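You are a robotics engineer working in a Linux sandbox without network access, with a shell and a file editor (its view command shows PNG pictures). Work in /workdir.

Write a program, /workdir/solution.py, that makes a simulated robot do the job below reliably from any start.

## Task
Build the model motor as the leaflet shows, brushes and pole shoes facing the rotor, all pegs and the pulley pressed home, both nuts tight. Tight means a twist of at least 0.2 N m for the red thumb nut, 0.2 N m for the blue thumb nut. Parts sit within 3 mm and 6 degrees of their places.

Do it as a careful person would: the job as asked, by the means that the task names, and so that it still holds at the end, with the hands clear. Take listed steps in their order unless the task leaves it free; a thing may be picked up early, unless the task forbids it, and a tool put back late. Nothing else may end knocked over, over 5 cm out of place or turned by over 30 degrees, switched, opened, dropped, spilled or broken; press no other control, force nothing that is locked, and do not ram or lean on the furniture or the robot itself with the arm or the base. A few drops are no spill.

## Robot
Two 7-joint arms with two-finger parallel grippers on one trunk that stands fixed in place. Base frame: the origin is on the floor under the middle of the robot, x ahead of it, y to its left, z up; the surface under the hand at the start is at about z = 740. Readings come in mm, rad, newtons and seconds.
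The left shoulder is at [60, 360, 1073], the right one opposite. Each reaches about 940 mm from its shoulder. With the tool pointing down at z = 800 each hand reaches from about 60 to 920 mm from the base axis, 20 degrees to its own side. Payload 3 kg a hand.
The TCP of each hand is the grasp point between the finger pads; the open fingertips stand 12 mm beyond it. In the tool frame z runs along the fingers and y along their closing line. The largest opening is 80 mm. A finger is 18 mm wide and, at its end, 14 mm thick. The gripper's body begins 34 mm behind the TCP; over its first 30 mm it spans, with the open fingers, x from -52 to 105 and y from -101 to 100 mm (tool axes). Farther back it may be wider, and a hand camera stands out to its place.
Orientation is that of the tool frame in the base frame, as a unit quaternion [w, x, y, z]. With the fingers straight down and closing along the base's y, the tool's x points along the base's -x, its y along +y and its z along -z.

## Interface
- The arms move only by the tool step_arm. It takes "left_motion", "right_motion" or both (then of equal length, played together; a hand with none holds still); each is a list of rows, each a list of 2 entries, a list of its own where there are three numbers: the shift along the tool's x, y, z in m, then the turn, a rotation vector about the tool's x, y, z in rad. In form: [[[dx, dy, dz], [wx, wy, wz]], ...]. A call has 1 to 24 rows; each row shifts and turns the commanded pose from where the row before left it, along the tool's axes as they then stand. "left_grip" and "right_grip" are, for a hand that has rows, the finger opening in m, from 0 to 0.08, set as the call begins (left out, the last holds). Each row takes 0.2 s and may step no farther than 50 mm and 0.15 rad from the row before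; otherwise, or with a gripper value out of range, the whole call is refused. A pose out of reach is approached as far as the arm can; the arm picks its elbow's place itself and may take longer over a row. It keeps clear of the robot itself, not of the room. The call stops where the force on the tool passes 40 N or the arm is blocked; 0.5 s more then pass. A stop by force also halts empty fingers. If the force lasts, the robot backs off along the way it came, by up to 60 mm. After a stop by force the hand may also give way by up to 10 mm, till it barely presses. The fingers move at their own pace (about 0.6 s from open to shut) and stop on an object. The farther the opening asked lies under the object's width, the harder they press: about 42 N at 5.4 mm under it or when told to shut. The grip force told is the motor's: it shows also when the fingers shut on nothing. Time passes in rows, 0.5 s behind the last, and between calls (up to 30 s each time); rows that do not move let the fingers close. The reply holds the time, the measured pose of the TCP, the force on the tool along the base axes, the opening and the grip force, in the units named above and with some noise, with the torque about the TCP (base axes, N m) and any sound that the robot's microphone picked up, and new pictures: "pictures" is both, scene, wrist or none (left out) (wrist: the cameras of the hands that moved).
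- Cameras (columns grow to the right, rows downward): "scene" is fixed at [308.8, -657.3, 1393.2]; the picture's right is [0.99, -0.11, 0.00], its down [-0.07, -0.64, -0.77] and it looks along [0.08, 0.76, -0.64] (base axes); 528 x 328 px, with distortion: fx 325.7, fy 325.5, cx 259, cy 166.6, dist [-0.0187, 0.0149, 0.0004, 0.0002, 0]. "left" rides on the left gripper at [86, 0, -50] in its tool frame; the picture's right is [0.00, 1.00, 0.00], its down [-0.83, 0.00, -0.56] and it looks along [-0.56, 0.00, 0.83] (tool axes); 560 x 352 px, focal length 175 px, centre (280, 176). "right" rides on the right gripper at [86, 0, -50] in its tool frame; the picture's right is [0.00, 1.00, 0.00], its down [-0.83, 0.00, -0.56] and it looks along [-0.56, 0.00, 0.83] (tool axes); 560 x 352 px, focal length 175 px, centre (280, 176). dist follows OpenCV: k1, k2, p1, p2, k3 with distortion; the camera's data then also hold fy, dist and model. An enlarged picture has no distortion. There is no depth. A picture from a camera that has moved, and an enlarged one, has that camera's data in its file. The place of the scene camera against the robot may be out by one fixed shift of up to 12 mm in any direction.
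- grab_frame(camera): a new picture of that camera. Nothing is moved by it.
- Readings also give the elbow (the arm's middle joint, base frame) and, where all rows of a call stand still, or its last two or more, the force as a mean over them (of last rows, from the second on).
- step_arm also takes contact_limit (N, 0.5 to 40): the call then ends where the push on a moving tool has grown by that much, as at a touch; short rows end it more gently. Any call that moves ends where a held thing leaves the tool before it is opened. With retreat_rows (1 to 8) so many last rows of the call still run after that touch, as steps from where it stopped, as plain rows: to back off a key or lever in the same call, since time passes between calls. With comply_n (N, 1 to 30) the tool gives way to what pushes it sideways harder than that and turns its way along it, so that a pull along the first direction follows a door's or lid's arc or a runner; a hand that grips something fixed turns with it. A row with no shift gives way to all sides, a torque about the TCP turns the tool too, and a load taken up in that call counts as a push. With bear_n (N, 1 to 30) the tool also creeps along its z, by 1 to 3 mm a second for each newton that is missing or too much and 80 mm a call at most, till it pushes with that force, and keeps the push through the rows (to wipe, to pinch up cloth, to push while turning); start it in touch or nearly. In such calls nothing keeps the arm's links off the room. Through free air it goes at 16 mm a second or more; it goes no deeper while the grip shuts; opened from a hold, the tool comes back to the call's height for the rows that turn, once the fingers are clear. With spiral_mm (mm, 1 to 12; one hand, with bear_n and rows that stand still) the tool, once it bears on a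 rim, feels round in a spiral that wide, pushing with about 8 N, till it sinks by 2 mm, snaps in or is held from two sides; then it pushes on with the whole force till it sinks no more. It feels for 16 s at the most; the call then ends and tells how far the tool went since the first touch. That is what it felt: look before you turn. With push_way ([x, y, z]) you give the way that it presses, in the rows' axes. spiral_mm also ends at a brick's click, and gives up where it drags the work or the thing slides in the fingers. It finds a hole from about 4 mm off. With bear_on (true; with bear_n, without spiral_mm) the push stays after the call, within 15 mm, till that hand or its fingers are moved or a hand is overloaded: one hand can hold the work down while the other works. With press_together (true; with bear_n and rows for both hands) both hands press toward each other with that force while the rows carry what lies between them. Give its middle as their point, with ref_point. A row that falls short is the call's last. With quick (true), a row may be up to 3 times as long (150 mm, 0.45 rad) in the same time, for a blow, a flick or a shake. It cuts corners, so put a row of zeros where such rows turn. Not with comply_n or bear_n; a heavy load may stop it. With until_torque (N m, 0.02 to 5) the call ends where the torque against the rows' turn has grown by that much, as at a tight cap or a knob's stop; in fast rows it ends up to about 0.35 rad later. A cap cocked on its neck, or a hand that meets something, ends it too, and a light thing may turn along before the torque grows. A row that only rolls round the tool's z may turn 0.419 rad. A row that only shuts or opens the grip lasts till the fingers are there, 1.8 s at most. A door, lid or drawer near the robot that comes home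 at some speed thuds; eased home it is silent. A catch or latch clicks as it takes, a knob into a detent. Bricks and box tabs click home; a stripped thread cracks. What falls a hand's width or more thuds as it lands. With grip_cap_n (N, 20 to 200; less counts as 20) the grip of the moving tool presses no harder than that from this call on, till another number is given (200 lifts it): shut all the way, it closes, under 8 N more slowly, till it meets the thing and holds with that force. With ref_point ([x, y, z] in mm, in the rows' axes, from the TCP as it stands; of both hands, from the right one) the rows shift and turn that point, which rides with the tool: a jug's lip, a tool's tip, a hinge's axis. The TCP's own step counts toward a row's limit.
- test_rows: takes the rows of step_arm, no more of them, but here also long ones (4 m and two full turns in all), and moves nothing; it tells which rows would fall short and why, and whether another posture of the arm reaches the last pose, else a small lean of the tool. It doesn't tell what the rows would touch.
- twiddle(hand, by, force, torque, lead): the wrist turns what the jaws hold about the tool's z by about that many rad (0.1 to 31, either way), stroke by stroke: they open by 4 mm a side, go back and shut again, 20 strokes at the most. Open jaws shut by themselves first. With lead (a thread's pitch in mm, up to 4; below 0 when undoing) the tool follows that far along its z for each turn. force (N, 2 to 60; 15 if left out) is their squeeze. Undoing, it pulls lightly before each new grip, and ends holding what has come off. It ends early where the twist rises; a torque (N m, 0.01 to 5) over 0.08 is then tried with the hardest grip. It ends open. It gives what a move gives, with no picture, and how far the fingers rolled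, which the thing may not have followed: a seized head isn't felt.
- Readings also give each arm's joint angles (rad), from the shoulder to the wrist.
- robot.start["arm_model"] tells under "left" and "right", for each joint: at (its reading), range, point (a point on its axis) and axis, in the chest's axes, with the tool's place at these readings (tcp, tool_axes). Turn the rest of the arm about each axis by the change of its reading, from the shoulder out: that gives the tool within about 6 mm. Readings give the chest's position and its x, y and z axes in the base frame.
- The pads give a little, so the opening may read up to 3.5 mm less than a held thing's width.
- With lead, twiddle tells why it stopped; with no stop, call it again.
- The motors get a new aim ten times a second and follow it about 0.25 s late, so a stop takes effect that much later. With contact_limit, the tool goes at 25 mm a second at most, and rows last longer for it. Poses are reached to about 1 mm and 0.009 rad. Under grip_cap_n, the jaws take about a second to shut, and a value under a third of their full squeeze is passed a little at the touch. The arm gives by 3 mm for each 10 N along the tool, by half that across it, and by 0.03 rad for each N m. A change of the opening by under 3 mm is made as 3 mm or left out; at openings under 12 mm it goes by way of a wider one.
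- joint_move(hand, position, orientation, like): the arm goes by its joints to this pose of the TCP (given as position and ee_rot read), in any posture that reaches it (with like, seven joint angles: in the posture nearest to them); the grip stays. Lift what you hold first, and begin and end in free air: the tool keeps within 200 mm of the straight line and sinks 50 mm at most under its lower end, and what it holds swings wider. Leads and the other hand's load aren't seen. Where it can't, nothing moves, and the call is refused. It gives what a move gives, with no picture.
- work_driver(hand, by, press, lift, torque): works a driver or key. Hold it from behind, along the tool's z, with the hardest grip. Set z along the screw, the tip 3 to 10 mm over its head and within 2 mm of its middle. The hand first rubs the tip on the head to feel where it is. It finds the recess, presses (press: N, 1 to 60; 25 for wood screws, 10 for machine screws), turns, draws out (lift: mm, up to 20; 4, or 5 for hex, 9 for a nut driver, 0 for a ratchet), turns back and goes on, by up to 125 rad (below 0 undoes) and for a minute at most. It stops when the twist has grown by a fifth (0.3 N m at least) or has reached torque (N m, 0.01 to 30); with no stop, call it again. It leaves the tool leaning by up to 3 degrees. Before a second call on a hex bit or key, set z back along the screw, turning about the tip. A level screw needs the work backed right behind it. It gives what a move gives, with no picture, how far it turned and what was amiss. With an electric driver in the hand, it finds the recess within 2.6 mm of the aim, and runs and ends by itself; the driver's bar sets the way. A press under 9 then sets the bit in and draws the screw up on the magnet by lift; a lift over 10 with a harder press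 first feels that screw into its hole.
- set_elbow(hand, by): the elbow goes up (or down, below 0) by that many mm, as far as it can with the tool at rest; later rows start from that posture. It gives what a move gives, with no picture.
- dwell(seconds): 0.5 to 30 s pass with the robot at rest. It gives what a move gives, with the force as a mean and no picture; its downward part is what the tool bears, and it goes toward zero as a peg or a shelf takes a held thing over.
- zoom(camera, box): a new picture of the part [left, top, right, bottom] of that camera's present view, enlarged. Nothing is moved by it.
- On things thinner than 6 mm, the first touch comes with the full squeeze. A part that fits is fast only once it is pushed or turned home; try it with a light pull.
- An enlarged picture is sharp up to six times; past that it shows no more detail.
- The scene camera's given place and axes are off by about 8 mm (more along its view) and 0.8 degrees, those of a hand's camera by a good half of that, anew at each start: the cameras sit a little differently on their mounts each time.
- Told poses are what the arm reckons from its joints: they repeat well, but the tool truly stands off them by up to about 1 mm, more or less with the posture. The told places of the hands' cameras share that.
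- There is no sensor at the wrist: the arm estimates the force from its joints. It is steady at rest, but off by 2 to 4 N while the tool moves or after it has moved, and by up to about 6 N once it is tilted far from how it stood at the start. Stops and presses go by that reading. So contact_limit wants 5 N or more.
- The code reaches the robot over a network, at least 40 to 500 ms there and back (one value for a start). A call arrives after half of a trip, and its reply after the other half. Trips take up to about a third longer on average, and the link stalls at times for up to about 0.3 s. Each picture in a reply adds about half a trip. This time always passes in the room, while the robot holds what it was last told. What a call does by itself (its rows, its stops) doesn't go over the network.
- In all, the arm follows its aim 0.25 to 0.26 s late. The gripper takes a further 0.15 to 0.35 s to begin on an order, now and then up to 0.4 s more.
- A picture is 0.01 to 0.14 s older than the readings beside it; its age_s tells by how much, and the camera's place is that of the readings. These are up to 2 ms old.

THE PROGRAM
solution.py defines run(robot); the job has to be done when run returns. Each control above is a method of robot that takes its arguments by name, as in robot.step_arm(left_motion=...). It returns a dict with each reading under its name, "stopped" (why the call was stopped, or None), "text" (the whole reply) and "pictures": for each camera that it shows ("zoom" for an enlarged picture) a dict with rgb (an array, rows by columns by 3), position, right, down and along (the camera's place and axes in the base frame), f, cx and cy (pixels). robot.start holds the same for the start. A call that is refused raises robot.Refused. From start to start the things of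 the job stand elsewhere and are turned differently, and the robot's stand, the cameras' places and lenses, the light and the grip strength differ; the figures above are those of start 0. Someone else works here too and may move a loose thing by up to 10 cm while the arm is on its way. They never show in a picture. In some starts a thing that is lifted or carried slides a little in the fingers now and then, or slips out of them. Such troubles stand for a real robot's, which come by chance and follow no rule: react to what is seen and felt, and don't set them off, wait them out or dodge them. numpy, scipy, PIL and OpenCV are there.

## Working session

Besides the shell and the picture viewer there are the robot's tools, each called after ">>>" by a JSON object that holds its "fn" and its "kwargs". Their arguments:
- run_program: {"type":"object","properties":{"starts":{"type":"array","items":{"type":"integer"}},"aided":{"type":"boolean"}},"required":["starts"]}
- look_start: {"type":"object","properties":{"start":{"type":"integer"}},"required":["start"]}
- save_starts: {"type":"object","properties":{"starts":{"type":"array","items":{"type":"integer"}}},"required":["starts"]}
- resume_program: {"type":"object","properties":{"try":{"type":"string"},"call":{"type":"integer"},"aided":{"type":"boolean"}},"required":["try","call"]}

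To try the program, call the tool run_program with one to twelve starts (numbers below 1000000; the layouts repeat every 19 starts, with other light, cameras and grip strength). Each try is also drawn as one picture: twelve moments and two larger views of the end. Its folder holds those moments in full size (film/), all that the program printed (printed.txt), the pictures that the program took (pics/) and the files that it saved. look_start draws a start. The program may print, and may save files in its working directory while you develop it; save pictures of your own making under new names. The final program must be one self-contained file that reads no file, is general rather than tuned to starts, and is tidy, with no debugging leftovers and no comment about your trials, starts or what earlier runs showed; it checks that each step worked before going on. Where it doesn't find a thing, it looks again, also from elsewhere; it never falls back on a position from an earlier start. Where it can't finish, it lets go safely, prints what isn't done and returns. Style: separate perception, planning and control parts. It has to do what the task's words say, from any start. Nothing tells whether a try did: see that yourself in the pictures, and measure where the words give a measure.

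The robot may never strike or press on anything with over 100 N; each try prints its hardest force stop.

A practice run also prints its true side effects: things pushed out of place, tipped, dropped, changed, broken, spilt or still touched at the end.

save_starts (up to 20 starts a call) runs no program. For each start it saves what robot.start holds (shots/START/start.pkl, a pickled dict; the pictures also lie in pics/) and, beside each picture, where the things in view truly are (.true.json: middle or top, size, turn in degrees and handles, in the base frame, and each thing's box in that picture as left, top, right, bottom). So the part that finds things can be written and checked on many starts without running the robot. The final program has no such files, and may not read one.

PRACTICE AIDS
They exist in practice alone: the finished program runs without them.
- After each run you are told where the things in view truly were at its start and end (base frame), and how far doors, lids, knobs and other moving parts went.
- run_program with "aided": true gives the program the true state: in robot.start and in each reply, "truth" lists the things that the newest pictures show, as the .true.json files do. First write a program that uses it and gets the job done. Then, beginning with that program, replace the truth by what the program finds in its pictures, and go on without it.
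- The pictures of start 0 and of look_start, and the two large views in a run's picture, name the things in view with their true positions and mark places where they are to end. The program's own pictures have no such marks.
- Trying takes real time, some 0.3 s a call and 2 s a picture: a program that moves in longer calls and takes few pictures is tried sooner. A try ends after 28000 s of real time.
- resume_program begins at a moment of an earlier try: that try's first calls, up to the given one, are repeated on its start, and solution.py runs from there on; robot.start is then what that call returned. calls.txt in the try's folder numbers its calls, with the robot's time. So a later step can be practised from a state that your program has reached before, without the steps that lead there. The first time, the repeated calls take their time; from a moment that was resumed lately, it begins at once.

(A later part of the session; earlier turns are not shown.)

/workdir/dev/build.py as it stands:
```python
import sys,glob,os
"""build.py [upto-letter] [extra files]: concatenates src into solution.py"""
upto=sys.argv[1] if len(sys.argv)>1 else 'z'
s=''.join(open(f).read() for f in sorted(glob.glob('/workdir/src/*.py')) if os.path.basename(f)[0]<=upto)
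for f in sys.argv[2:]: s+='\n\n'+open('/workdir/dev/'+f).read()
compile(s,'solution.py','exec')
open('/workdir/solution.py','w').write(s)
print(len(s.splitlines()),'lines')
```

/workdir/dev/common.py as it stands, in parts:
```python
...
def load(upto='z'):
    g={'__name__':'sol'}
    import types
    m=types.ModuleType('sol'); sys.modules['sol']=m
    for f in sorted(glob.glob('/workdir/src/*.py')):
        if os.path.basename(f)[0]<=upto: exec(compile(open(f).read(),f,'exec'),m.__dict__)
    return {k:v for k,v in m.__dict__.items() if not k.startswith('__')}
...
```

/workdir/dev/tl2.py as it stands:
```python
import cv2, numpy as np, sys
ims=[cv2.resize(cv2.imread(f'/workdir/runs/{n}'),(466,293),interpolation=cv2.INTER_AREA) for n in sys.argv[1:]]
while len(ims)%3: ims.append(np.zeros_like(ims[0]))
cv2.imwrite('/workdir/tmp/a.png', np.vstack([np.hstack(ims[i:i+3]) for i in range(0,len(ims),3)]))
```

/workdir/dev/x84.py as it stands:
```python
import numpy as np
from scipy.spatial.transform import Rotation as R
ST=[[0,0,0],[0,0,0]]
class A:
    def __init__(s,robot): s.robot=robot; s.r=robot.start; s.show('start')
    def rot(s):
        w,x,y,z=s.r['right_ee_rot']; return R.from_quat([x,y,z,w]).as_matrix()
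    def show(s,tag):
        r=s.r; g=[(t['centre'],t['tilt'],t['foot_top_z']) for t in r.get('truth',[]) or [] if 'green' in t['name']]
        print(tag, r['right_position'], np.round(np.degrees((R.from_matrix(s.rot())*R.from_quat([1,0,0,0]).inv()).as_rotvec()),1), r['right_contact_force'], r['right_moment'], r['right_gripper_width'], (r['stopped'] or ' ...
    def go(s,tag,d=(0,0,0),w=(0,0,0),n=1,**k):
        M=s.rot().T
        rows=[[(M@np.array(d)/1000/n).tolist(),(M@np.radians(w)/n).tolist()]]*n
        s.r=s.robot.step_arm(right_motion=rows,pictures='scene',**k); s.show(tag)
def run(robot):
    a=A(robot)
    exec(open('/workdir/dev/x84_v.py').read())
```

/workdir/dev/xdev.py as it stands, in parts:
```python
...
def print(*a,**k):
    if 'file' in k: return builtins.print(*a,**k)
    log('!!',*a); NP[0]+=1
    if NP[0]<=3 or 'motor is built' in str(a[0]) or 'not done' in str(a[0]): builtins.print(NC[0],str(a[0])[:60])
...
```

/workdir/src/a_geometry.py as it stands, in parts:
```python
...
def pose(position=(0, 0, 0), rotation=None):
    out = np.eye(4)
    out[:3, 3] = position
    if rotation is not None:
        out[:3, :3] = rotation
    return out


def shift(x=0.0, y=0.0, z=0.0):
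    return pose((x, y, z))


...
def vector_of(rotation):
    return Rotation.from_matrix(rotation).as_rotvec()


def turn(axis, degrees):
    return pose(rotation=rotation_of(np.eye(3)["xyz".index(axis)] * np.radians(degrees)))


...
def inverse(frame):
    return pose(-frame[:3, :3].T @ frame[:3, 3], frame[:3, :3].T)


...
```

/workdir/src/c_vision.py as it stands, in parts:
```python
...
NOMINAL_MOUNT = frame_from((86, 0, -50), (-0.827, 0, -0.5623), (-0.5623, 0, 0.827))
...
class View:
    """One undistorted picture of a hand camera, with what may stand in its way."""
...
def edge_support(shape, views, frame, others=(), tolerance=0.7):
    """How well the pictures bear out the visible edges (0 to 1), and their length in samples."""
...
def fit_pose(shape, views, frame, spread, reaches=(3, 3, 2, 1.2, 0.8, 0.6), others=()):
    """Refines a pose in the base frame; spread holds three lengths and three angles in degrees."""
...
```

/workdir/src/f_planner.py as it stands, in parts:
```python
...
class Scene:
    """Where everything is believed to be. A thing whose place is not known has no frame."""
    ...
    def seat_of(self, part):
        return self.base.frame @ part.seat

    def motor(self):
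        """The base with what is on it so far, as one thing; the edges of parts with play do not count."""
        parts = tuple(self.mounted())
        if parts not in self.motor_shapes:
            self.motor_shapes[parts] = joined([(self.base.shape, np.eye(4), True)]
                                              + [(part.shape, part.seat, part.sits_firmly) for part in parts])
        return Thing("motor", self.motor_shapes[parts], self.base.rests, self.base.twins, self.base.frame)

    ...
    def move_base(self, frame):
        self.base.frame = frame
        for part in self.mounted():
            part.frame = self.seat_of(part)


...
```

```bash
cd /workdir && cut -c1-260 runs/053_start84/log.txt
```

```text
  seat 588 proud=None sup 0.00 0.77 base [-0.8 -1.4 -0.4][ 0.1 -0.1  0.3] felt [0. 0. 2.]
 589 842.0 step l  [498.4 -57.8 864.2] F [ 0.1 -0.2 -1.5] w 22.0 
 590 844.9 join l  [610.1 321.1 950. ] F [-1.1 -1.6  1.7] w 22.0 
 591 847.2 join l  [ 449.5  639.9 1009.7] F [-1.6 -1.1  1.4] w 22.0 
 592 850.1 join r  [ 486.6   -5.  1002.2] F [ 1.3 -0.2  0.1] w 22.0 
 599 853.8 join r  [ 537.  -185.7 1002.3] F [1.3 0.3 0.1] w 22.0 
 606 858.5 join r  [469.8 -57.5 866.9] F [-0.2  0.2 -0.2] w 22.0 
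  seat 609 proud=3.22 sup 0.44 0.68 base [ 0.1 -0.2 -0.2][ 0.2 -0.   0. ] felt [-0.2 -1.   1.4]
3.2158739317923426 {'name': 'green brush holder', 'centre': [478.0, -58.0, 780.0], 'size': [14.0, 36.0, 62.0], 'yaw': -90.0, 'tilt': 2, 'foot_top_z': [748.0, 811.0]}
== 7 green brush holder call 609
  regripping green brush holder 1s l w13.5 tcp[ 0. -2. 32.] tilt15 str0.0 at[484. -58. 797.]
 610 863.8 join r  [ 449.8 -640.1 1010. ] F [ 1.5  0.3 -1.4] w 22.0 
 611 866.0 join l  [611.7 322.7 958.6] F [-0.6  0.1  0.8] w 22.0 
 612 868.9 join l  [506.5 -56.5 879.1] F [-0.6 -0.6 -0.1] w 22.0 
 613 870.5 step l left_grip=0.022 [505.4 -57.1 879. ] F [-0.6 -0.6 -0.1] w 22.0 
  look 615 True sup 0.59/91 [ 0.5 -0.1  0.8][ 0.6  1.  -0.1]
 616 873.1 step l  [495.2 -58.4 836.7] F [-0.5 -0.2  0.7] w 22.0 
  look 618 True sup 0.58/92 [ 0.2  0.  -0. ][-0.  -0.3 -0. ]
 619 876.9 step l contact_limi=7.0 [484.9 -58.2 797. ] F [-0.7  0.8  1. ] w 22.0 
 620 878.1 step l left_grip=0.0 [485.1 -58.2 797.1] F [-0.7  0.9  1. ] w 14.0 
 622 880.5 step l contact_limi=9.0 [484.3 -57.7 797.1] F [-3.   2.9  2. ] w 14.0 row 3: TOUCH
 623 881.3 step l contact_limi=16.0 [484.3 -57.7 797.1] F [-2.4  2.6  1.3] w 14.0 
 624 883.4 step l  [484.3 -57.9 797. ] F [-8.7  8.2 24.2] w 14.0 
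 625 884.6 step l  [484.3 -58.  797. ] F [-12.6  11.7  33.8] w 14.0 
 626 885.8 step l  [484.3 -58.  797. ] F [-3.6  2.4  1.4] w 14.0 row 3: the force on the tool passed its limit at 41 N
 627 887.5 step l  [484.4 -58.  797. ] F [-3.9  2.6  2.2] w 14.0 row 6: the force on the tool passed its limit at 43 N
 628 888.8 step l  [484.5 -58.1 797. ] F [-4.6  3.4  4.1] w 14.0 row 4: the force on the tool passed its limit at 52 N
 629 891.5 step l  [484.1 -58.2 796.9] F [-10.5  11.4  34.1] w 14.0 
 630 892.4 step l  [484.6 -57.4 796.8] F [-11.1  10.6  32.3] w 14.0 
 631 893.3 step l  [484.6 -57.8 796.8] F [-13.3  14.7  34.5] w 14.0 
 632 894.2 step l  [484.5 -58.1 796.8] F [-4.9  2.3  4.4] w 14.0 row 1: the force on the tool passed its limit at 41 N
 633 895.6 step l  [484.6 -58.2 796.8] F [-5.   3.1  4.3] w 14.0 row 4: the force on the tool passed its limit at 52 N
 634 898.3 step l  [483.5 -58.1 796.4] F [-7.6 10.7 33.3] w 14.0 
 635 899.3 step l  [484.6 -57.2 796.3] F [-10.5   7.6  31.7] w 14.0 
 636 900.5 step l  [484.6 -57.6 796.1] F [-5.7  3.7  6.8] w 14.0 row 2: the force on the tool passed its limit at 41 N
 637 903.0 step l  [484.3 -58.5 796.3] F [-5.1  3.7  4.7] w 14.0 row 9: the force on the tool passed its limit at 43 N
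 638 904.4 step l  [484.5 -58.3 796.2] F [-7.1  3.8  5.2] w 14.0 row 4: the force on the tool passed its limit at 54 N
 639 905.3 step l  [484.6 -58.3 796.2] F [-6.5  3.7  4.6] w 14.0 
 640 907.3 step l left_grip=0.022 [484.6 -58.2 796.2] F [-1.8  1.   0.1] w 22.0 
 641 908.9 step l  [496.7 -58.8 834.4] F [-1.1  0.5 -1.2] w 22.0 
  seat 644 proud=0.16 sup 0.58 0.68 base [-0.   0.1  0.4][ 0.1 -0.   0.4] felt [-0.4 -0.2  3.1]
  regripping green brush holder 0s l w13.5 tcp[ 0. -2. 32.] tilt15 str0.0 at[484. -57. 794.]
 645 912.3 step l  [496.3 -58.7 864.4] F [-0.4  0.1 -1.1] w 22.0 
 646 913.3 join l  [505.9 -57.  876.6] F [-0.9 -0.2 -1.4] w 22.0 
 647 914.1 step l left_grip=0.022 [505.7 -57.1 876.4] F [-1.  -0.1 -1.2] w 22.0 
  look 649 True sup 0.88/91 [ 1.3 -0.1  0.2][1.  0.7 0.3]
 650 916.8 step l  [495.3 -58.4 833.5] F [-0.4  0.5  0.3] w 22.0 
  look 652 True sup 0.83/92 [2.3 0.  0.8][ 0.1 -1.5 -0.3]
 653 920.6 step l contact_limi=7.0 [487.  -57.5 796. ] F [-0.6 -0.6  0.9] w 22.0 
 654 921.8 step l left_grip=0.0 [486.9 -57.7 795.8] F [-0.9 -0.5  0.8] w 14.0 
 656 924.3 step l contact_limi=9.0 [486.  -57.3 795.7] F [-2.8  1.6  0.6] w 14.0 row 4: TOUCH
 657 925.1 step l contact_limi=16.0 [486.  -57.3 795.7] F [-2.4  1.6  0.6] w 14.0 
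 658 927.0 step l  [486.1 -57.4 795.7] F [-7.3  6.2 18. ] w 14.0 
 659 928.2 step l  [486.1 -57.5 795.6] F [-10.5   9.1  27.1] w 14.0 
 660 929.5 step l  [486.1 -57.5 795.6] F [-11.5  10.7  35.5] w 14.0 
 661 930.5 step l  [486.1 -57.5 795.6] F [-3.9  1.6  1.3] w 14.0 row 1: the force on the tool passed its limit at 44 N
 662 931.9 step l  [486.2 -57.6 795.6] F [-3.4  1.4  0.7] w 14.0 row 4: the force on the tool passed its limit at 43 N
 663 934.5 step l  [485.9 -57.8 795.5] F [-10.    9.2  32.8] w 14.0 
 664 935.4 step l  [486.3 -57.  795.5] F [-10.3   9.6  32.2] w 14.0 
 665 936.2 step l  [486.5 -57.5 795.5] F [-15.1  12.5  34.1] w 14.0 
 666 937.2 step l  [486.3 -57.9 795.5] F [-13.1  14.4  34.3] w 14.0 
 667 938.8 step l  [486.4 -57.3 795.4] F [-7.   6.2 17.7] w 14.0 
 668 940.4 step l  [484.9 -57.2 795.3] F [-1.6  0.9  1.1] w 14.0 
 669 941.4 step l  [486.3 -55.3 795.3] F [-4.   0.   1.7] w 14.0 
 670 942.6 step l  [486.7 -57.2 795.4] F [-10.4   4.5   5.9] w 14.0 
 671 943.6 step l  [486.  -58.  795.2] F [-5.   7.1  4.3] w 14.0 
 672 944.7 step l  [486.4 -57.  795. ] F [-6.3  5.8 16. ] w 14.0 
 673 946.8 step l  [487.4 -57.4 804.4] F [ -2.5  -0.6 -17.1] w 14.0 
 674 948.0 step l left_grip=0.022 [488.9 -57.7 808.1] F [-0.4  0.5 -0.2] w 22.0 
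 675 949.8 step l  [498.9 -58.4 846.4] F [-1.   0.8 -0.3] w 22.0 
  seat 678 proud=0.25 sup 0.53 0.67 base [-2.5  3.3 -0. ][-0. -0.  0.] felt [ 0.2 -4.1  9.8]
  regripping green brush holder 0s l w13.5 tcp[ 0. -2. 32.] tilt15 str0.0 at[487. -55. 794.]
 679 953.1 join l  [508.9 -54.6 906.9] F [-0.7 -0.1  0. ] w 22.0 
 680 954.1 step l left_grip=0.022 [508.1 -54.3 876.3] F [-0.6 -0.9  0.3] w 22.0 
  look 682 True sup 0.90/91 [ 1.3 -0.3  0.2][ 1.1  0.8 -0.1]
 683 956.7 step l  [499.  -55.3 832.9] F [-0.1 -0.8  0.8] w 22.0 
  look 685 True sup 0.83/92 [2.5 0.2 1.1][ 0.4 -1.4  0.1]
 686 960.5 step l contact_limi=7.0 [490.9 -56.5 796.2] F [-0.6 -1.1  1.1] w 22.0 
 687 961.8 step l left_grip=0.0 [491.  -56.1 796.3] F [-0.3 -1.4  1.4] w 14.0 
 689 964.2 step l contact_limi=9.0 [490.2 -55.4 796.1] F [-3.2  0.5  1.2] w 14.0 row 3: TOUCH
 690 965.1 step l contact_limi=16.0 [490.2 -55.4 796.1] F [-2.7  0.1  1.1] w 14.0 
 691 967.1 step l  [490.4 -55.6 796. ] F [-7.9  7.  21.2] w 14.0 
 692 968.3 step l  [490.4 -55.6 796. ] F [-9.7  9.1 29.6] w 14.0 
 693 969.7 step l  [490.4 -55.5 795.9] F [-4.  -0.1  1.1] w 14.0 row 3: the force on the tool passed its limit at 41 N
 694 971.4 step l  [490.5 -55.6 795.9] F [-5.5  0.3  2.5] w 14.0 row 5: the force on the tool passed its limit at 47 N
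 695 972.9 step l  [490.5 -55.7 795.9] F [-4.9  1.2  3.9] w 14.0 row 4: the force on the tool passed its limit at 55 N
 696 975.5 step l  [490.2 -55.9 795.8] F [-9.6 10.6 32.9] w 14.0 
 697 976.4 step l  [490.6 -55.1 795.8] F [-11.9  10.   33.2] w 14.0 
 698 977.2 step l  [490.7 -55.5 795.8] F [-13.   12.   35.1] w 14.0 
 699 978.0 step l  [490.5 -55.9 795.8] F [-11.6  14.5  34.7] w 14.0 
 700 979.0 step l  [490.5 -55.8 795.8] F [-3.9  1.5  2.3] w 14.0 row 2: the force on the tool passed its limit at 45 N
 701 981.6 step l  [489.3 -56.  795.5] F [-9.7 12.2 31.9] w 14.0 
 702 982.7 step l  [490.7 -54.8 795.4] F [-12.1  10.9  33.5] w 14.0 
 703 983.8 step l  [490.4 -55.  795.3] F [-2.7  3.2  4.4] w 14.0 row 2: the force on the tool passed its limit at 40 N
 704 986.4 step l  [490.5 -55.8 795.3] F [-3.2  2.8  4.5] w 14.0 row 9: the force on the tool passed its limit at 44 N
 705 987.8 step l  [490.7 -55.8 795.2] F [-3.7  2.9  4.8] w 14.0 row 4: the force on the tool passed its limit at 53 N
 706 988.7 step l  [490.7 -55.8 795.2] F [-2.7  2.7  4.1] w 14.0 
 707 990.7 step l left_grip=0.022 [490.7 -55.7 795.1] F [1.6 0.1 0.8] w 22.0 
 708 992.5 step l  [501.6 -56.9 833.2] F [-0.6  0.4 -0.3] w 22.0 
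  seat 711 proud=0.26 sup 0.58 0.66 base [-0.2 -0.2  0. ][0.  0.  0.2] felt [-0.6 -3.6  0.5]
  regripping green brush holder 0s l w13.5 tcp[ 0. -2. 32.] tilt15 str0.0 at[486. -55. 795.]
 712 995.8 step l  [501.4 -56.7 863.3] F [-0.2  0.6 -1.2] w 22.0 
 713 996.8 join l  [508.2 -54.3 876.7] F [-0.2  1.3  0.5] w 22.0 
 714 997.6 step l left_grip=0.022 [508.4 -54.1 876.4] F [-0.7  1.1  0.4] w 22.0 
  look 716 True sup 0.88/91 [ 1.1 -0.3  0.2][ 1.   0.8 -0.1]
 717 1000.1 step l  [498.6 -55.9 833.3] F [-0.9  0.3 -0.7] w 22.0 
  look 719 True sup 0.82/92 [ 1.9 -0.1  0.3][ 0.1 -1.6  0.1]
 720 1004.0 step l contact_limi=7.0 [489.2 -55.2 795. ] F [-0.7 -0.3  0.4] w 22.0 
 721 1005.0 step l left_grip=0.0 [489.2 -55.2 794.9] F [-0.6 -0.4  0.7] w 14.0 
 723 1007.5 step l contact_limi=9.0 [488.2 -54.6 794.9] F [-2.5  1.8  0.6] w 14.0 row 4: TOUCH
 724 1008.4 step l contact_limi=16.0 [488.2 -54.6 794.9] F [-3.   1.9  0.3] w 14.0 
 725 1010.2 step l  [488.3 -54.7 794.9] F [-6.9  6.4 18.3] w 14.0 
 726 1011.4 step l  [488.3 -54.8 794.9] F [-10.7   9.6  27.7] w 14.0 
 727 1012.6 step l  [488.4 -54.9 794.8] F [-10.6  10.5  33.2] w 14.0 
 728 1013.6 step l  [488.4 -54.9 794.8] F [-4.4  2.8  2.5] w 14.0 row 1: the force on the tool passed its limit at 42 N
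 729 1015.2 step l  [488.4 -54.9 794.8] F [-4.3  2.6  3.4] w 14.0 row 4: the force on the tool passed its limit at 53 N
 730 1017.8 step l  [487.9 -55.  794.7] F [-8.7  8.  29.6] w 14.0 
 731 1018.6 step l  [488.5 -54.2 794.6] F [-10.7   8.4  31. ] w 14.0 
 732 1019.5 step l  [488.6 -54.7 794.7] F [-14.1  10.8  31.8] w 14.0 
 733 1020.3 step l  [488.6 -55.4 794.7] F [-11.8  10.4  31.5] w 14.0 
 734 1021.3 step l  [488.7 -55.2 794.7] F [-3.6  1.8  2.8] w 14.0 row 2: the force on the tool passed its limit at 44 N
 735 1023.9 step l  [487.5 -55.1 794.3] F [-10.    8.9  31.7] w 14.0 
 736 1025.0 step l  [489.1 -54.3 794.4] F [-10.8   8.4  32.6] w 14.0 
 737 1026.2 step l  [489.  -54.8 794.2] F [-4.   1.6  3.8] w 14.0 row 2: the force on the tool passed its limit at 40 N
 738 1028.6 step l  [488.4 -55.5 793.9] F [-12.9  17.1  33.3] w 14.0 
 739 1029.5 step l  [488.5 -55.3 793.9] F [-4.7  3.9  3.1] w 14.0 row 2: the force on the tool passed its limit at 45 N
 740 1030.3 step l  [488.8 -54.6 793.8] F [-3.6  3.1  2.8] w 14.0 
 741 1032.7 step l left_grip=0.022 [488.8 -54.6 793.8] F [-0.3  0.6 -1.2] w 22.0 
 742 1034.5 step l  [499.7 -56.7 832.5] F [-0.5  1.   0. ] w 22.0 
  seat 745 proud=0.22 sup 0.58 0.65 base [-0.1 -0.7 -0.1][-0.1  0.   0.3] felt [ 0.3 -2.5 -0.3]
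  regripping green brush holder 0s r w13.5 tcp[ 0. -2. 32.] tilt15 str0.0 at[486. -54. 794.]
 746 1037.8 step l  [499.6 -57.2 861.9] F [-1.   1.  -0.2] w 22.0 
 747 1040.0 join l  [609.9 322.9 949.5] F [ 0.3 -0.7 -1. ] w 22.0 
 748 1042.1 join l  [ 448.8  640.7 1010.3] F [-0.8  0.4  0.3] w 22.0 
 749 1045.7 join r  [507.9 -53.9 876.2] F [ 1.1  0.1 -1.9] w 22.0 
 750 1046.6 step r right_grip=0.022 [507.8 -54.1 876.2] F [ 0.9  0.4 -1.6] w 22.0 
  look 752 True sup 0.87/91 [ 1.  -0.4  0. ][ 1.   1.  -0.1]
 753 1049.2 step r  [498.  -55.4 833.2] F [ 0.6 -1.4  0.5] w 22.0 
  look 755 True sup 0.87/92 [2.5 0.4 1.2][ 0.5 -1.3 -0.1]
 756 1053.0 step r contact_limi=7.0 [489.3 -54.5 795.4] F [-0.3 -1.6 -1.4] w 22.0 
 757 1054.0 step r right_grip=0.0 [489.6 -54.6 795.5] F [ 1.2 -1.  -1.7] w 14.0 
 759 1056.5 step r contact_limi=9.0 [488.8 -54.2 795.5] F [-1.6  0.2 -1.6] w 14.0 row 3: TOUCH
 760 1057.3 step r contact_limi=16.0 [488.8 -54.3 795.5] F [-1.7  0.7 -1.8] w 14.0 
 761 1059.1 step r  [489.  -54.  795.4] F [-4.3 -4.  17.2] w 14.0 
 762 1060.3 step r  [489.  -54.1 795.6] F [-7.4 -3.5 26. ] w 14.0 
 763 1061.8 step r  [489.4 -53.9 795.5] F [-2.   0.8 -0.9] w 14.0 row 3: the force on the tool passed its limit at 40 N
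 764 1063.7 step r  [490.  -54.2 795.3] F [-2.3  0.7 -1.7] w 14.0 row 5: the force on the tool passed its limit at 47 N
 765 1065.1 step r  [490.2 -54.3 795.3] F [-2.7 -0.8 -0.8] w 14.0 row 4: the force on the tool passed its limit at 48 N
 766 1067.7 step r  [489.6 -54.3 795.1] F [-6.  -6.3 33. ] w 14.0 
 767 1068.6 step r  [490.2 -53.7 795.3] F [-9.3 -7.4 34.8] w 14.0 
 768 1069.5 step r  [490.2 -54.  795.2] F [-3.1  1.7  2.2] w 14.0 row 1: the force on the tool passed its limit at 41 N
 769 1072.1 step r  [490.2 -54.7 795.1] F [-9.  -5.6 33.8] w 14.0 
 770 1073.1 step r  [490.5 -55.  795. ] F [-0.1 -0.1  1.5] w 14.0 row 2: the force on the tool passed its limit at 46 N
 771 1075.7 step r  [489.6 -54.5 794.6] F [-2.8 -8.6 30.3] w 14.0 
 772 1076.7 step r  [490.7 -53.4 795. ] F [ -8.7 -10.8  33.6] w 14.0 
 773 1078.0 step r  [490.7 -54.1 794.6] F [-2.8  1.3 -0.8] w 14.0 row 2: the force on the tool passed its limit at 40 N
 774 1080.4 step r  [490.3 -55.5 794.4] F [-7.8 -3.1 32.2] w 14.0 
 775 1081.4 step r  [491.2 -55.7 794.3] F [-2.9 -3.9  0.4] w 14.0 row 2: the force on the tool passed its limit at 51 N
 776 1082.3 step r  [491.1 -55.3 794.3] F [ 2.7 -5.1 -1.7] w 14.0 
 777 1083.5 step r right_grip=0.022 [489.6 -53.6 794.2] F [ 2.3 -0.8 -0.5] w 22.0 
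 778 1085.1 step r  [500.1 -54.8 832.3] F [ 1.3  0.3 -1.3] w 22.0 
  seat 781 proud=0.17 sup 0.79 0.67 base [ 0.6  0.7 -0.1][-0.1 -0.  -0.7] felt [-0.6 -5.   0.3]
  regripping green brush holder 0s l w13.5 tcp[ 0. -2. 32.] tilt15 str0.0 at[487. -55. 794.]
 782 1088.4 step r  [500.  -55.  862.7] F [ 0.9 -0.6 -3.3] w 22.0 
 783 1092.1 join r  [ 449.4 -640.1 1009.9] F [ 1.9 -0.4 -1.6] w 22.0 
 784 1094.2 join l  [612.7 325.3 957.3] F [ 0.2  1.5 -0.6] w 22.0 
 785 1096.3 join l  [508.4 -55.2 876.6] F [-0.1  0.1 -0.6] w 22.0 
 786 1097.1 step l left_grip=0.022 [508.4 -55.  876.5] F [-0.4  0.2 -0.6] w 22.0 
  look 788 True sup 0.88/91 [1.1 0.2 0.3][ 0.2  0.2 -0.1]
 789 1099.7 step l  [499.  -54.9 832.2] F [-0.2 -0.7  0.5] w 22.0 
  look 791 True sup 0.83/92 [2.4 0.2 1.1][ 0.4 -1.4  0.1]
 792 1103.6 step l contact_limi=7.0 [489.7 -55.1 795.7] F [-0.3  0.1  0. ] w 22.0 
 793 1104.8 step l left_grip=0.0 [489.8 -55.1 795.8] F [-0.1  0.1  0. ] w 14.0 
 795 1107.2 step l contact_limi=9.0 [489.3 -54.7 796. ] F [-2.2  1.5 -0.4] w 14.0 row 3: TOUCH
 796 1108.1 step l contact_limi=16.0 [489.4 -54.7 796. ] F [-2.1  1.3 -0.6] w 14.0 
 797 1109.9 step l  [489.5 -54.9 795.9] F [-7.8  6.6 19.6] w 14.0 
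 798 1111.1 step l  [489.5 -55.  795.9] F [-8.8  8.8 28. ] w 14.0 
 799 1112.4 step l  [489.6 -55.1 795.9] F [-4.5  2.4  1.4] w 14.0 row 3: the force on the tool passed its limit at 42 N
 800 1114.1 step l  [489.7 -55.2 795.9] F [-3.3  2.  -0.3] w 14.0 row 5: the force on the tool passed its limit at 44 N
 801 1115.6 step l  [489.8 -55.5 795.6] F [-6.2  3.5  3.9] w 14.0 row 4: the force on the tool passed its limit at 51 N
 802 1118.2 step l  [489.3 -55.6 795.4] F [-9.6  9.5 31.4] w 14.0 
 803 1119.0 step l  [489.6 -54.6 795.4] F [-12.    8.1  32.4] w 14.0 
 804 1120.0 step l  [489.9 -55.  795.5] F [-5.2  2.2  2. ] w 14.0 row 1: the force on the tool passed its limit at 40 N
 805 1122.7 step l  [489.9 -55.8 795.4] F [-12.4  10.3  33.2] w 14.0 
 806 1123.6 step l  [490.  -55.7 795.4] F [-5.   1.8  2.9] w 14.0 row 2: the force on the tool passed its limit at 44 N
 807 1126.2 step l  [488.8 -55.6 794.9] F [-7.4 10.2 33. ] w 14.0 
 808 1127.2 step l  [490.1 -54.7 795.2] F [-10.7   8.6  34.6] w 14.0 
 809 1128.2 step l  [490.  -54.5 795.1] F [-5.   2.9  4.6] w 14.0 row 2: the force on the tool passed its limit at 40 N
 810 1130.6 step l  [489.6 -56.  795.2] F [-5.3  3.9  5.8] w 14.0 row 9: the force on the tool passed its limit at 41 N
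 811 1132.0 step l  [489.9 -55.8 795.1] F [-6.   3.4  4.9] w 14.0 row 4: the force on the tool passed its limit at 49 N
 812 1132.8 step l  [490.  -55.6 795.1] F [-3.6  2.5  3.9] w 14.0 
 813 1134.8 step l left_grip=0.022 [490.  -55.6 795.1] F [-0.6  0.4  0.1] w 22.0 
 814 1136.4 step l  [499.3 -55.6 833.2] F [-1.   0.7  0.4] w 22.0 
  seat 817 proud=0.24 sup 0.56 0.66 base [-0.2 -0.1  0. ][0.1 0.1 0.3] felt [-0.3 -3.8  0.8]
  regripping green brush holder 0s l w13.5 tcp[ 0. -2. 32.] tilt15 str0.0 at[486. -55. 794.]
 818 1139.7 step l  [499.7 -55.1 863.3] F [ 0.4 -0.4 -0.4] w 22.0 
 819 1140.7 join l  [507.8 -54.5 876.8] F [-0.5 -1.  -0.5] w 22.0 
 820 1141.5 step l left_grip=0.022 [507.9 -54.2 876.6] F [-0.5 -1.  -0.6] w 22.0 
  look 822 True sup 0.88/90 [ 1.2 -0.1  0.3][1. 1. 0.]
 823 1144.1 step l  [498.6 -56.1 833. ] F [ 0.  -0.5  1.4] w 22.0 
  look 825 True sup 0.83/92 [ 2.2 -0.2  0.8][-0.  -1.5 -0.1]
 826 1148.0 step l contact_limi=7.0 [490.5 -55.3 796. ] F [-1.1 -0.3  0.6] w 22.0 
 827 1149.0 step l left_grip=0.0 [490.5 -55.3 796.1] F [-1.6  0.1  0.4] w 14.0 
 829 1151.5 step l contact_limi=9.0 [489.7 -54.7 796.1] F [-3.4  1.9  0.7] w 14.0 row 3: TOUCH
 830 1152.4 step l contact_limi=16.0 [489.7 -54.7 796.1] F [-3.5  2.1  0.6] w 14.0 
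 831 1154.4 step l  [489.8 -54.8 796.1] F [-9.   7.5 20.6] w 14.0 
 832 1155.6 step l  [489.8 -54.9 796.1] F [-10.    9.1  28.7] w 14.0 
 833 1157.0 step l  [489.8 -54.9 796.1] F [-5.7  2.8  2.7] w 14.0 row 3: the force on the tool passed its limit at 42 N
 834 1158.7 step l  [489.8 -55.  796.1] F [-4.6  2.8  1.9] w 14.0 row 5: the force on the tool passed its limit at 46 N
 835 1160.1 step l  [490.  -55.1 796. ] F [-6.4  2.8  3.5] w 14.0 row 4: the force on the tool passed its limit at 54 N
 836 1162.7 step l  [489.6 -55.2 795.9] F [-12.2   9.9  33.6] w 14.0 
 837 1163.6 step l  [490.  -54.4 795.9] F [-12.3   9.9  34.4] w 14.0 
 838 1164.6 step l  [490.  -54.8 795.8] F [-7.   3.6  5.6] w 14.0 row 1: the force on the tool passed its limit at 41 N
 839 1167.4 step l  [489.8 -55.3 795.8] F [-5.4  3.   4.7] w 14.0 row 10: the force on the tool passed its limit at 40 N
 840 1168.8 step l  [489.9 -55.3 795.7] F [-5.1  3.1  4.2] w 14.0 row 4: the force on the tool passed its limit at 49 N
 841 1171.2 step l  [488.7 -55.4 795.4] F [-10.9  11.4  33. ] w 14.0 
 842 1172.2 step l  [489.9 -54.3 795.2] F [-10.   10.   31.6] w 14.0 
 843 1173.3 step l  [489.5 -54.4 795.1] F [-6.4  4.1  5.3] w 14.0 row 2: the force on the tool passed its limit at 40 N
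 844 1175.8 step l  [489.6 -55.6 795.3] F [-4.6  3.2  3.8] w 14.0 row 9: the force on the tool passed its limit at 43 N
 845 1177.3 step l  [489.8 -55.5 795.2] F [-4.3  3.1  3.4] w 14.0 row 4: the force on the tool passed its limit at 52 N
 846 1178.1 step l  [490.  -55.3 795.2] F [-4.3  4.3  5. ] w 14.0 
 847 1180.2 step l left_grip=0.022 [490.  -55.3 795. ] F [-0.1  0.5 -0.2] w 22.0 
 848 1181.8 step l  [501.  -56.1 833. ] F [-0.6 -1.2 -1.6] w 22.0 
  seat 851 proud=0.16 sup 0.56 0.68 base [-0.1 -0.1  0. ][ 0.  -0.   0.3] felt [-0.3 -2.9  0.5]
  regripping green brush holder 0s r w13.5 tcp[ 0. -2. 32.] tilt15 str0.0 at[486. -55. 794.]
 852 1185.1 step l  [501.2 -55.7 863. ] F [-1.  -1.2 -1. ] w 22.0 
 853 1187.2 join l  [610.6 323.9 949.6] F [ 1.5 -1.3 -1.2] w 22.0 
 854 1190.0 join l  [ 450.8  640.  1009.9] F [ 0.4 -0.2 -1.5] w 22.0 
 855 1193.6 join r  [507.6 -53.6 876.1] F [ 3.  -2.3 -1.3] w 22.0 
 856 1194.5 step r right_grip=0.022 [507.8 -53.8 876.3] F [ 2.9 -2.3 -1.3] w 22.0 
  look 858 True sup 0.88/91 [ 0.5 -0.1  0.1][1.  0.8 0. ]
 859 1197.0 step r  [497.7 -55.2 833.5] F [ 1.2 -0.1 -2.2] w 22.0 
  look 861 True sup 0.86/92 [2.6 0.4 1.3][ 0.5 -1.3 -0.3]
 862 1200.9 step r contact_limi=7.0 [489.4 -55.1 796.1] F [ 1.  -0.1 -0.7] w 22.0 
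 863 1202.1 step r right_grip=0.0 [489.4 -55.1 796.2] F [ 1.1  0.1 -0.5] w 14.0 
 865 1204.6 step r contact_limi=9.0 [489.3 -55.1 796.2] F [ 0.8  0.1 -0.7] w 14.0 row 4: TOUCH
 866 1205.4 step r contact_limi=16.0 [489.4 -55.1 796.2] F [ 0.9  0.1 -0.6] w 14.0 
 867 1207.5 step r  [489.5 -54.8 796.2] F [-3.8 -4.5 21.4] w 14.0 
 868 1208.7 step r  [489.5 -54.1 796. ] F [-7.5 -6.4 31.2] w 14.0 
 869 1210.0 step r  [489.6 -54.1 795.9] F [-1.3 -0.3  0.8] w 14.0 row 3: the force on the tool passed its limit at 41 N
 870 1211.7 step r  [490.  -54.4 795.9] F [-2.  -0.2  1.6] w 14.0 row 5: the force on the tool passed its limit at 49 N
 871 1213.1 step r  [490.7 -54.8 796. ] F [-2.7 -2.8  2.7] w 14.0 row 4: the force on the tool passed its limit at 51 N
 872 1215.7 step r  [490.  -54.7 795.7] F [ -5.4 -10.3  33.8] w 14.0 
 873 1216.5 step r  [490.5 -54.2 795.7] F [ -6.1 -11.2  35.6] w 14.0 
 874 1217.7 step r  [490.7 -54.7 795.9] F [-5.1 -1.1  1.9] w 14.0 row 1: the force on the tool passed its limit at 40 N
 875 1220.4 step r  [490.6 -55.2 795.9] F [-7.  -4.6 34.5] w 14.0 
 876 1221.3 step r  [490.8 -55.4 795.8] F [-2.3  0.5  1.8] w 14.0 row 2: the force on the tool passed its limit at 44 N
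 877 1224.1 step r  [489.7 -54.8 795.3] F [-3.3 -7.1 30.8] w 14.0 
 878 1225.2 step r  [490.9 -53.8 795.7] F [-5.4 -9.  34.2] w 14.0 
 879 1226.4 step r  [491.  -54.4 795.2] F [-3.1 -2.1  1. ] w 14.0 row 2: the force on the tool passed its limit at 40 N
 880 1228.8 step r  [490.5 -56.  795.4] F [-6.1 -4.5 32.1] w 14.0 
 881 1229.8 step r  [490.7 -55.6 795.3] F [-4.  -1.6  2.3] w 14.0 row 2: the force on the tool passed its limit at 46 N
 882 1230.7 step r  [490.4 -55.  795.1] F [ 3.2 -0.7 -1.2] w 14.0 
 883 1231.7 step r right_grip=0.022 [489.9 -55.  794.7] F [ 1.7 -3.3 -2. ] w 22.0 
 884 1233.5 step r  [499.8 -55.8 833.5] F [ 0.   0.1 -2.9] w 22.0 
  seat 887 proud=0.11 sup 0.82 0.67 base [0.2 0.7 0. ][-0.  -0.  -0.6] felt [-0.1 -4.1  0.5]
 888 1236.4 step r  [499.6 -56.1 863.5] F [ 1.3  0.5 -1.5] w 22.0 
 889 1240.1 join r  [ 449.4 -640.3 1009.8] F [ 1.3  0.1 -0.4] w 22.0 
!! not done: green brush holder, red pole shoe, blue pole shoe, first coil, second coil, bridge, red nut, blue nut
== end 889 11.789065887
```

```bash
cd /workdir && cp tmp/clean_047.py solution.py; python3 dev/tl2.py $(for n in 686 727 731 739 740 774 834 865 997; do echo 047_start84/pics/${n}_zoom.png; done)
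```

```text
(no output)
```

View /workdir/tmp/a.png

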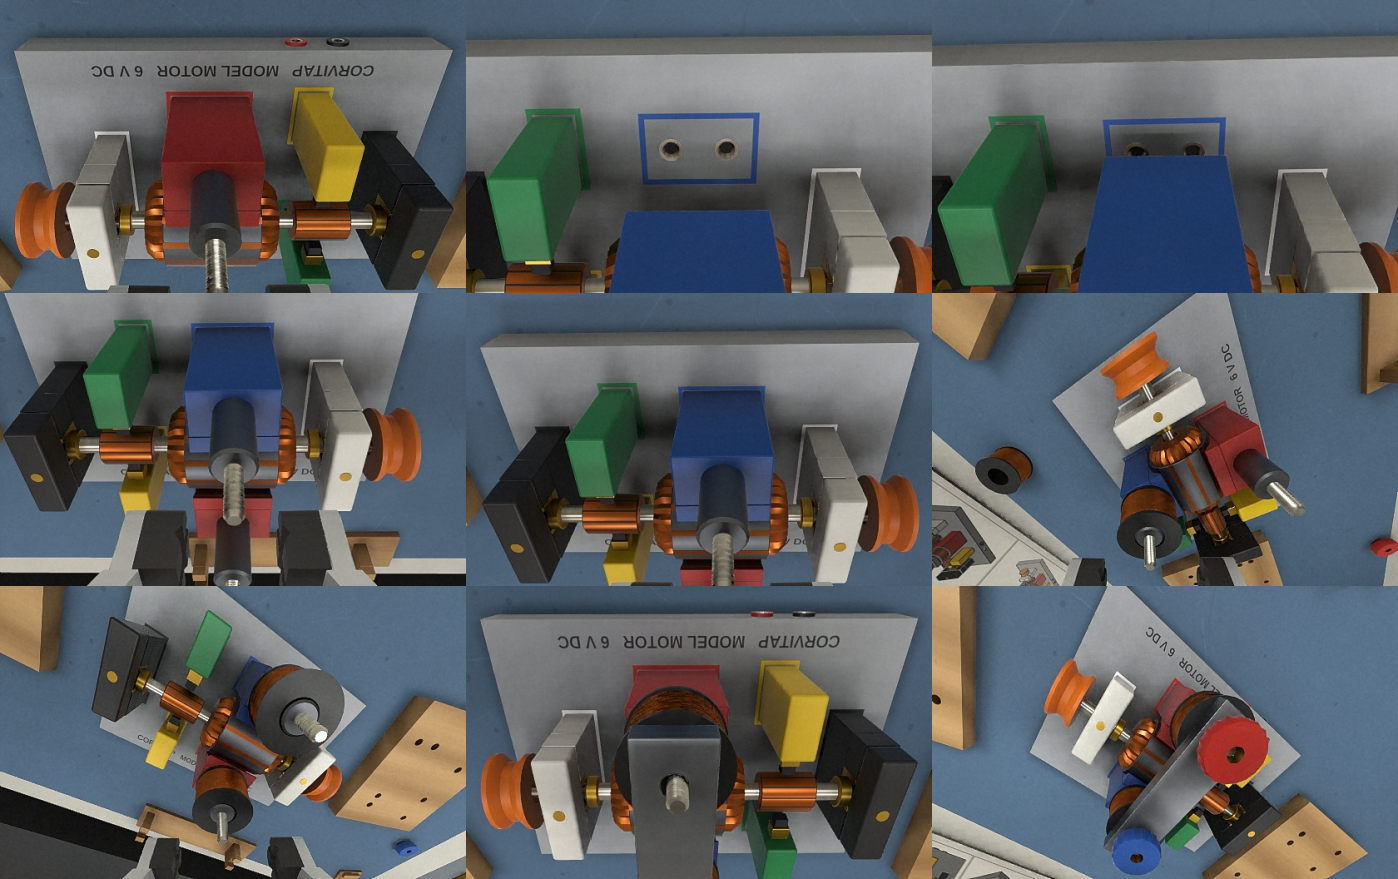

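```bash
cd /workdir && python3 dev/build.py z >/dev/null && cp solution.py dev/cur.py && cat > dev/m84.py <<'EOF'
import sys,json,pickle
sys.path.insert(0,'/workdir/dev')
from cur import *
from PIL import Image
np.set_printoptions(precision=1,suppress=True,linewidth=200)
st=pickle.load(open('/workdir/runs/048_start84/ck7.pkl','rb'))
def view(n,side):
    j=json.load(open(f'/workdir/runs/047_start84/pics/{n}_zoom.json')); j['rgb']=np.array(Image.open(f'/workdir/runs/047_start84/pics/{n}_zoom.png').convert('RGB'))
    cam=pose(j['position'],Rotation.from_matrix(np.column_stack([j['right'],j['down'],j['along']])).as_matrix())
    return View(j,cam@inverse(NOMINAL_MOUNT),st['arms'][side][0],[])
for ns,k in(((608,609),7),((634,635),7),((727,),9),((731,),9),((739,740),10),((833,834),12),((864,865),13)):
    best=None
    for side in('left','right'):
        sc=Scene(); sc.base.frame=st['frames'][0]
        for i,p in enumerate(sc.parts):
            p.mounted=i<k and i!=7
            if p.mounted: p.frame=sc.seat_of(p)
        g=sc.parts[7]; vs=[view(n,side) for n in ns]; m=sc.motor(); og=[(g.shape,sc.seat_of(g))]
        f=max(((edge_support(m.shape,vs,f,og)[0],i,f) for i,o in enumerate(itertools.product((-3,0,3),repeat=2)) for f in [fit_pose(m.shape,vs,m.frame@shift(*o),(3,3,.5,.1,.1,1),(3,2,1.2,.8,.6),og)]))
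        sc.move_base(f[2]); m=sc.motor(); seat=sc.seat_of(g)
        r=max(((edge_support(g.shape,vs,h,[m.body])[0],i,h) for i,(z,t) in enumerate(itertools.product((0,1.5,3),(0,3))) for h in [fit_pose(g.shape,vs,seat@shift(z=z)@turn('x',t),(.3,.3,2,3,3,.5),(2,1.2,.8,.6),[m.body])]))
        d=inverse(seat)@r[2]
        if best is None or f[0]>best[0]: best=(f[0],f'{ns} {side} motor {f[0]:.2f} green {r[0]:.2f} {d[:3,3]} {np.degrees(vector_of(d[:3,:3]))}')
    print(best[1])
EOF
python3 dev/m84.py; cat > solution.py <<'EOF'
def run(robot):
    r=robot.step_arm(right_motion=[[[0,0,0],[0,0,0]]],pictures='both')
    for s in (robot.start,r): print([(t['centre'],t['tilt'],t['foot_top_z']) for t in s.get('truth',[]) or [] if 'brush' in t['name']])
EOF
```

```text
(608, 609) right motor 0.70 green 0.69 [-0.2 -0.1  2.5] [2.1 1.4 0.3]
(634, 635) left motor 0.69 green 0.86 [ 0.  -0.3  2.9] [ 2.4 -0.8 -0.1]
(727,) left motor 0.76 green 0.78 [0.3 0.3 1.3] [ 1.6  0.6 -0.1]
(731,) left motor 0.63 green 0.73 [0.3 0.3 1.7] [1.8 0.6 0.1]
(739, 740) left motor 0.63 green 0.71 [0.3 0.4 1.8] [ 2.   0.5 -0.1]
(833, 834) right motor 0.65 green 0.70 [-0.2  0.7  1.2] [2.6 0.7 0.3]
(864, 865) left motor 0.64 green 0.71 [-0.2 -0.2  2.4] [2.5 0.5 0.2]
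```

>>> {"fn": "resume_program", "kwargs": {"try": "047_start84", "call": 686, "aided": true}}

```text
start 84: the program ran to its end; ended at 986 s after 1 calls; force stops 0; side effects: none; picture: runs/054_start84/film.png
truly, at the start (base frame, mm): motor rotor middle [278.0, -150.0, 770.0], turned -179.0 degrees; field coil middle [579.0, -34.0, 753.0], turned -16.0 degrees; field coil middle [598.0, -168.0, 753.0], turned -98.0 degrees; steel bridge middle [522.0, 310.0, 745.0], turned -117.0 degrees; black bearing post middle [585.0, 110.0, 747.0], turned 91.0 degrees; white bearing post middle [596.0, -310.0, 747.0], turned 47.0 degrees; black bearing cap middle [305.0, 203.0, 747.0], turned 164.0 degrees; white bearing cap middle [345.0, -216.0, 747.0], turned -79.0 degrees; orange pulley middle [301.0, -439.0, 762.0], turned -154.0 degrees; yellow brush holder middle [459.0, 220.0, 747.0], turned -2.0 degrees; green brush holder middle [349.0, -354.0, 747.0], turned 43.0 degrees; red pole shoe middle [314.0, 48.0, 755.0], turned -33.0 degrees; blue pole shoe middle [400.0, -522.0, 753.0], turned 64.0 degrees; red thumb nut middle [274.0, 155.0, 747.0], turned 3.0 degrees; blue thumb nut middle [412.0, -438.0, 747.0], turned 176.0 degrees; motor parts holder middle [475.0, 105.0, 750.0], turned -90.0 degrees
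truly, at the end (base frame, mm): motor rotor middle [450.0, -95.0, 798.0], turned 1.0 degrees; field coil middle [579.0, -34.0, 753.0], turned -16.0 degrees; field coil middle [598.0, -168.0, 753.0], turned -98.0 degrees; black bearing post middle [449.0, -22.0, 776.0], turned 90.0 degrees; white bearing post middle [450.0, -154.0, 775.0], turned -90.0 degrees; black bearing cap middle [449.0, -22.0, 806.0], turned -90.0 degrees; white bearing cap middle [450.0, -154.0, 806.0], turned 90.0 degrees; orange pulley middle [450.0, -177.0, 798.0], turned 180.0 degrees; yellow brush holder middle [422.0, -58.0, 779.0], turned -90.0 degrees; green brush holder middle [478.0, -57.0, 780.0], turned -90.0 degrees; red pole shoe middle [420.0, -106.0, 807.0], turned -90.0 degrees; blue pole shoe middle [479.0, -106.0, 807.0], turned -90.0 degrees; red thumb nut middle [274.0, 155.0, 747.0], turned 3.0 degrees; blue thumb nut middle [412.0, -438.0, 747.0], turned 176.0 degrees; motor base middle [449.0, -96.0, 751.0], turned -90.0 degrees; motor parts holder middle [493.0, -310.0, 750.0], turned -75.0 degrees
[([422.0, -58.0, 779.0], 1, [748.0, 810.0]), ([478.0, -57.0, 780.0], 2, [748.0, 811.0])]
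[([422.0, -58.0, 779.0], 1, [748.0, 810.0]), ([478.0, -57.0, 780.0], 2, [748.0, 811.0])]
```

```bash
cd /workdir && cat > dev/x84_v.py <<'EOF'
def txt(): print('   ',[l[:330] for l in a.r['text'].split('\n') if not l.startswith(('left','right','chest','clock','truth'))])
for d,n in((-3.2,1),(-3.2,1),(-14,8),(-7,2),(-14,8),(-4,1),(-14,8),(-3,1)):
    a.go(f'{d}',(0,0,d),n=n)
    if a.r['stopped'] or a.r['right_contact_force'][2]<25: txt()
EOF
sed -i "s/pictures='scene',//; s/, r\['right_moment'\], r\['right_gripper_width'\]//" dev/x84.py; cp dev/x84.py solution.py
```

```text
(no output)
```

>>> {"fn": "resume_program", "kwargs": {"try": "047_start84", "call": 551, "aided": false}}

```text
start 84: the program crashed; ended at 796 s after 1 calls; force stops 1, the hardest at 40 N; side effects: mo green brush is still touched; picture: runs/055_start84/film.png
truly, at the start (base frame, mm): motor rotor middle [278.0, -150.0, 770.0], turned -179.0 degrees; field coil middle [579.0, -34.0, 753.0], turned -16.0 degrees; field coil middle [598.0, -168.0, 753.0], turned -98.0 degrees; steel bridge middle [522.0, 310.0, 745.0], turned -117.0 degrees; black bearing post middle [585.0, 110.0, 747.0], turned 91.0 degrees; white bearing post middle [596.0, -310.0, 747.0], turned 47.0 degrees; black bearing cap middle [305.0, 203.0, 747.0], turned 164.0 degrees; white bearing cap middle [345.0, -216.0, 747.0], turned -79.0 degrees; orange pulley middle [301.0, -439.0, 762.0], turned -154.0 degrees; yellow brush holder middle [459.0, 220.0, 747.0], turned -2.0 degrees; green brush holder middle [349.0, -354.0, 747.0], turned 43.0 degrees; red pole shoe middle [314.0, 48.0, 755.0], turned -33.0 degrees; blue pole shoe middle [400.0, -522.0, 753.0], turned 64.0 degrees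; red thumb nut middle [274.0, 155.0, 747.0], turned 3.0 degrees; blue thumb nut middle [412.0, -438.0, 747.0], turned 176.0 degrees; motor parts holder middle [475.0, 105.0, 750.0], turned -90.0 degrees
truly, at the end (base frame, mm): motor rotor middle [450.0, -95.0, 798.0], turned 0.0 degrees; field coil middle [579.0, -34.0, 753.0], turned -16.0 degrees; field coil middle [598.0, -168.0, 753.0], turned -98.0 degrees; steel bridge middle [522.0, 310.0, 745.0], turned -117.0 degrees; black bearing post middle [450.0, -22.0, 776.0], turned 90.0 degrees; white bearing post middle [450.0, -154.0, 776.0], turned -90.0 degrees; black bearing cap middle [450.0, -22.0, 806.0], turned -90.0 degrees; white bearing cap middle [450.0, -154.0, 806.0], turned 90.0 degrees; orange pulley middle [450.0, -178.0, 798.0], turned 179.0 degrees; yellow brush holder middle [423.0, -58.0, 779.0], turned -90.0 degrees; green brush holder middle [479.0, -58.0, 781.0], turned -90.0 degrees; red pole shoe middle [314.0, 48.0, 755.0], turned -33.0 degrees; blue pole shoe middle [400.0, -522.0, 753.0], turned 64.0 degrees; red thumb nut middle [274.0, 155.0, 747.0], turned 3.0 degrees; blue thumb nut middle [412.0, -438.0, 747.0], turned 176.0 degrees; motor base middle [450.0, -96.0, 751.0], turned -90.0 degrees
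start [487.2, -56.9, 816.4] [-0.2  0.9 -0.3] [-4.6, -4.8, 34.2]  [] []
-3.2 [487.5, -57.3, 815.7] [-0.2  0.8 -0.5] [-2.3, -0.6, 0.4] stopped in row 1 (right hand): [] []
Traceback (most recent call last):
  File "solution.py", line 17, in run
    exec(open('/workdir/dev/x84_v.py').read())
    ~~~~^^^^^^^^^^^^^^^^^^^^^^^^^^^^^^^^^^^^^^
  File "<string>", line 4, in <module>
  File "<string>", line 1, in txt
NameError: name 'a' is not defined. Did you mean: 'A'?
```

```bash
cd /workdir && cat > dev/x84_v.py <<'EOF'
a.go('0',(0,0,0))
for k in range(7):
    if a.r['right_contact_force'][2]<10: a.go('load',(0,0,-13),n=8)
    a.go('hard',(0,0,-(41.5+k*.8-a.r['right_contact_force'][2])/2.2),n=2)
    if k==0 or not a.r['stopped']: print('   ',[l[:330] for l in a.r['text'].split('\n') if not l.startswith(('left','right','chest','clock','truth'))])
EOF
```

```text
(no output)
```

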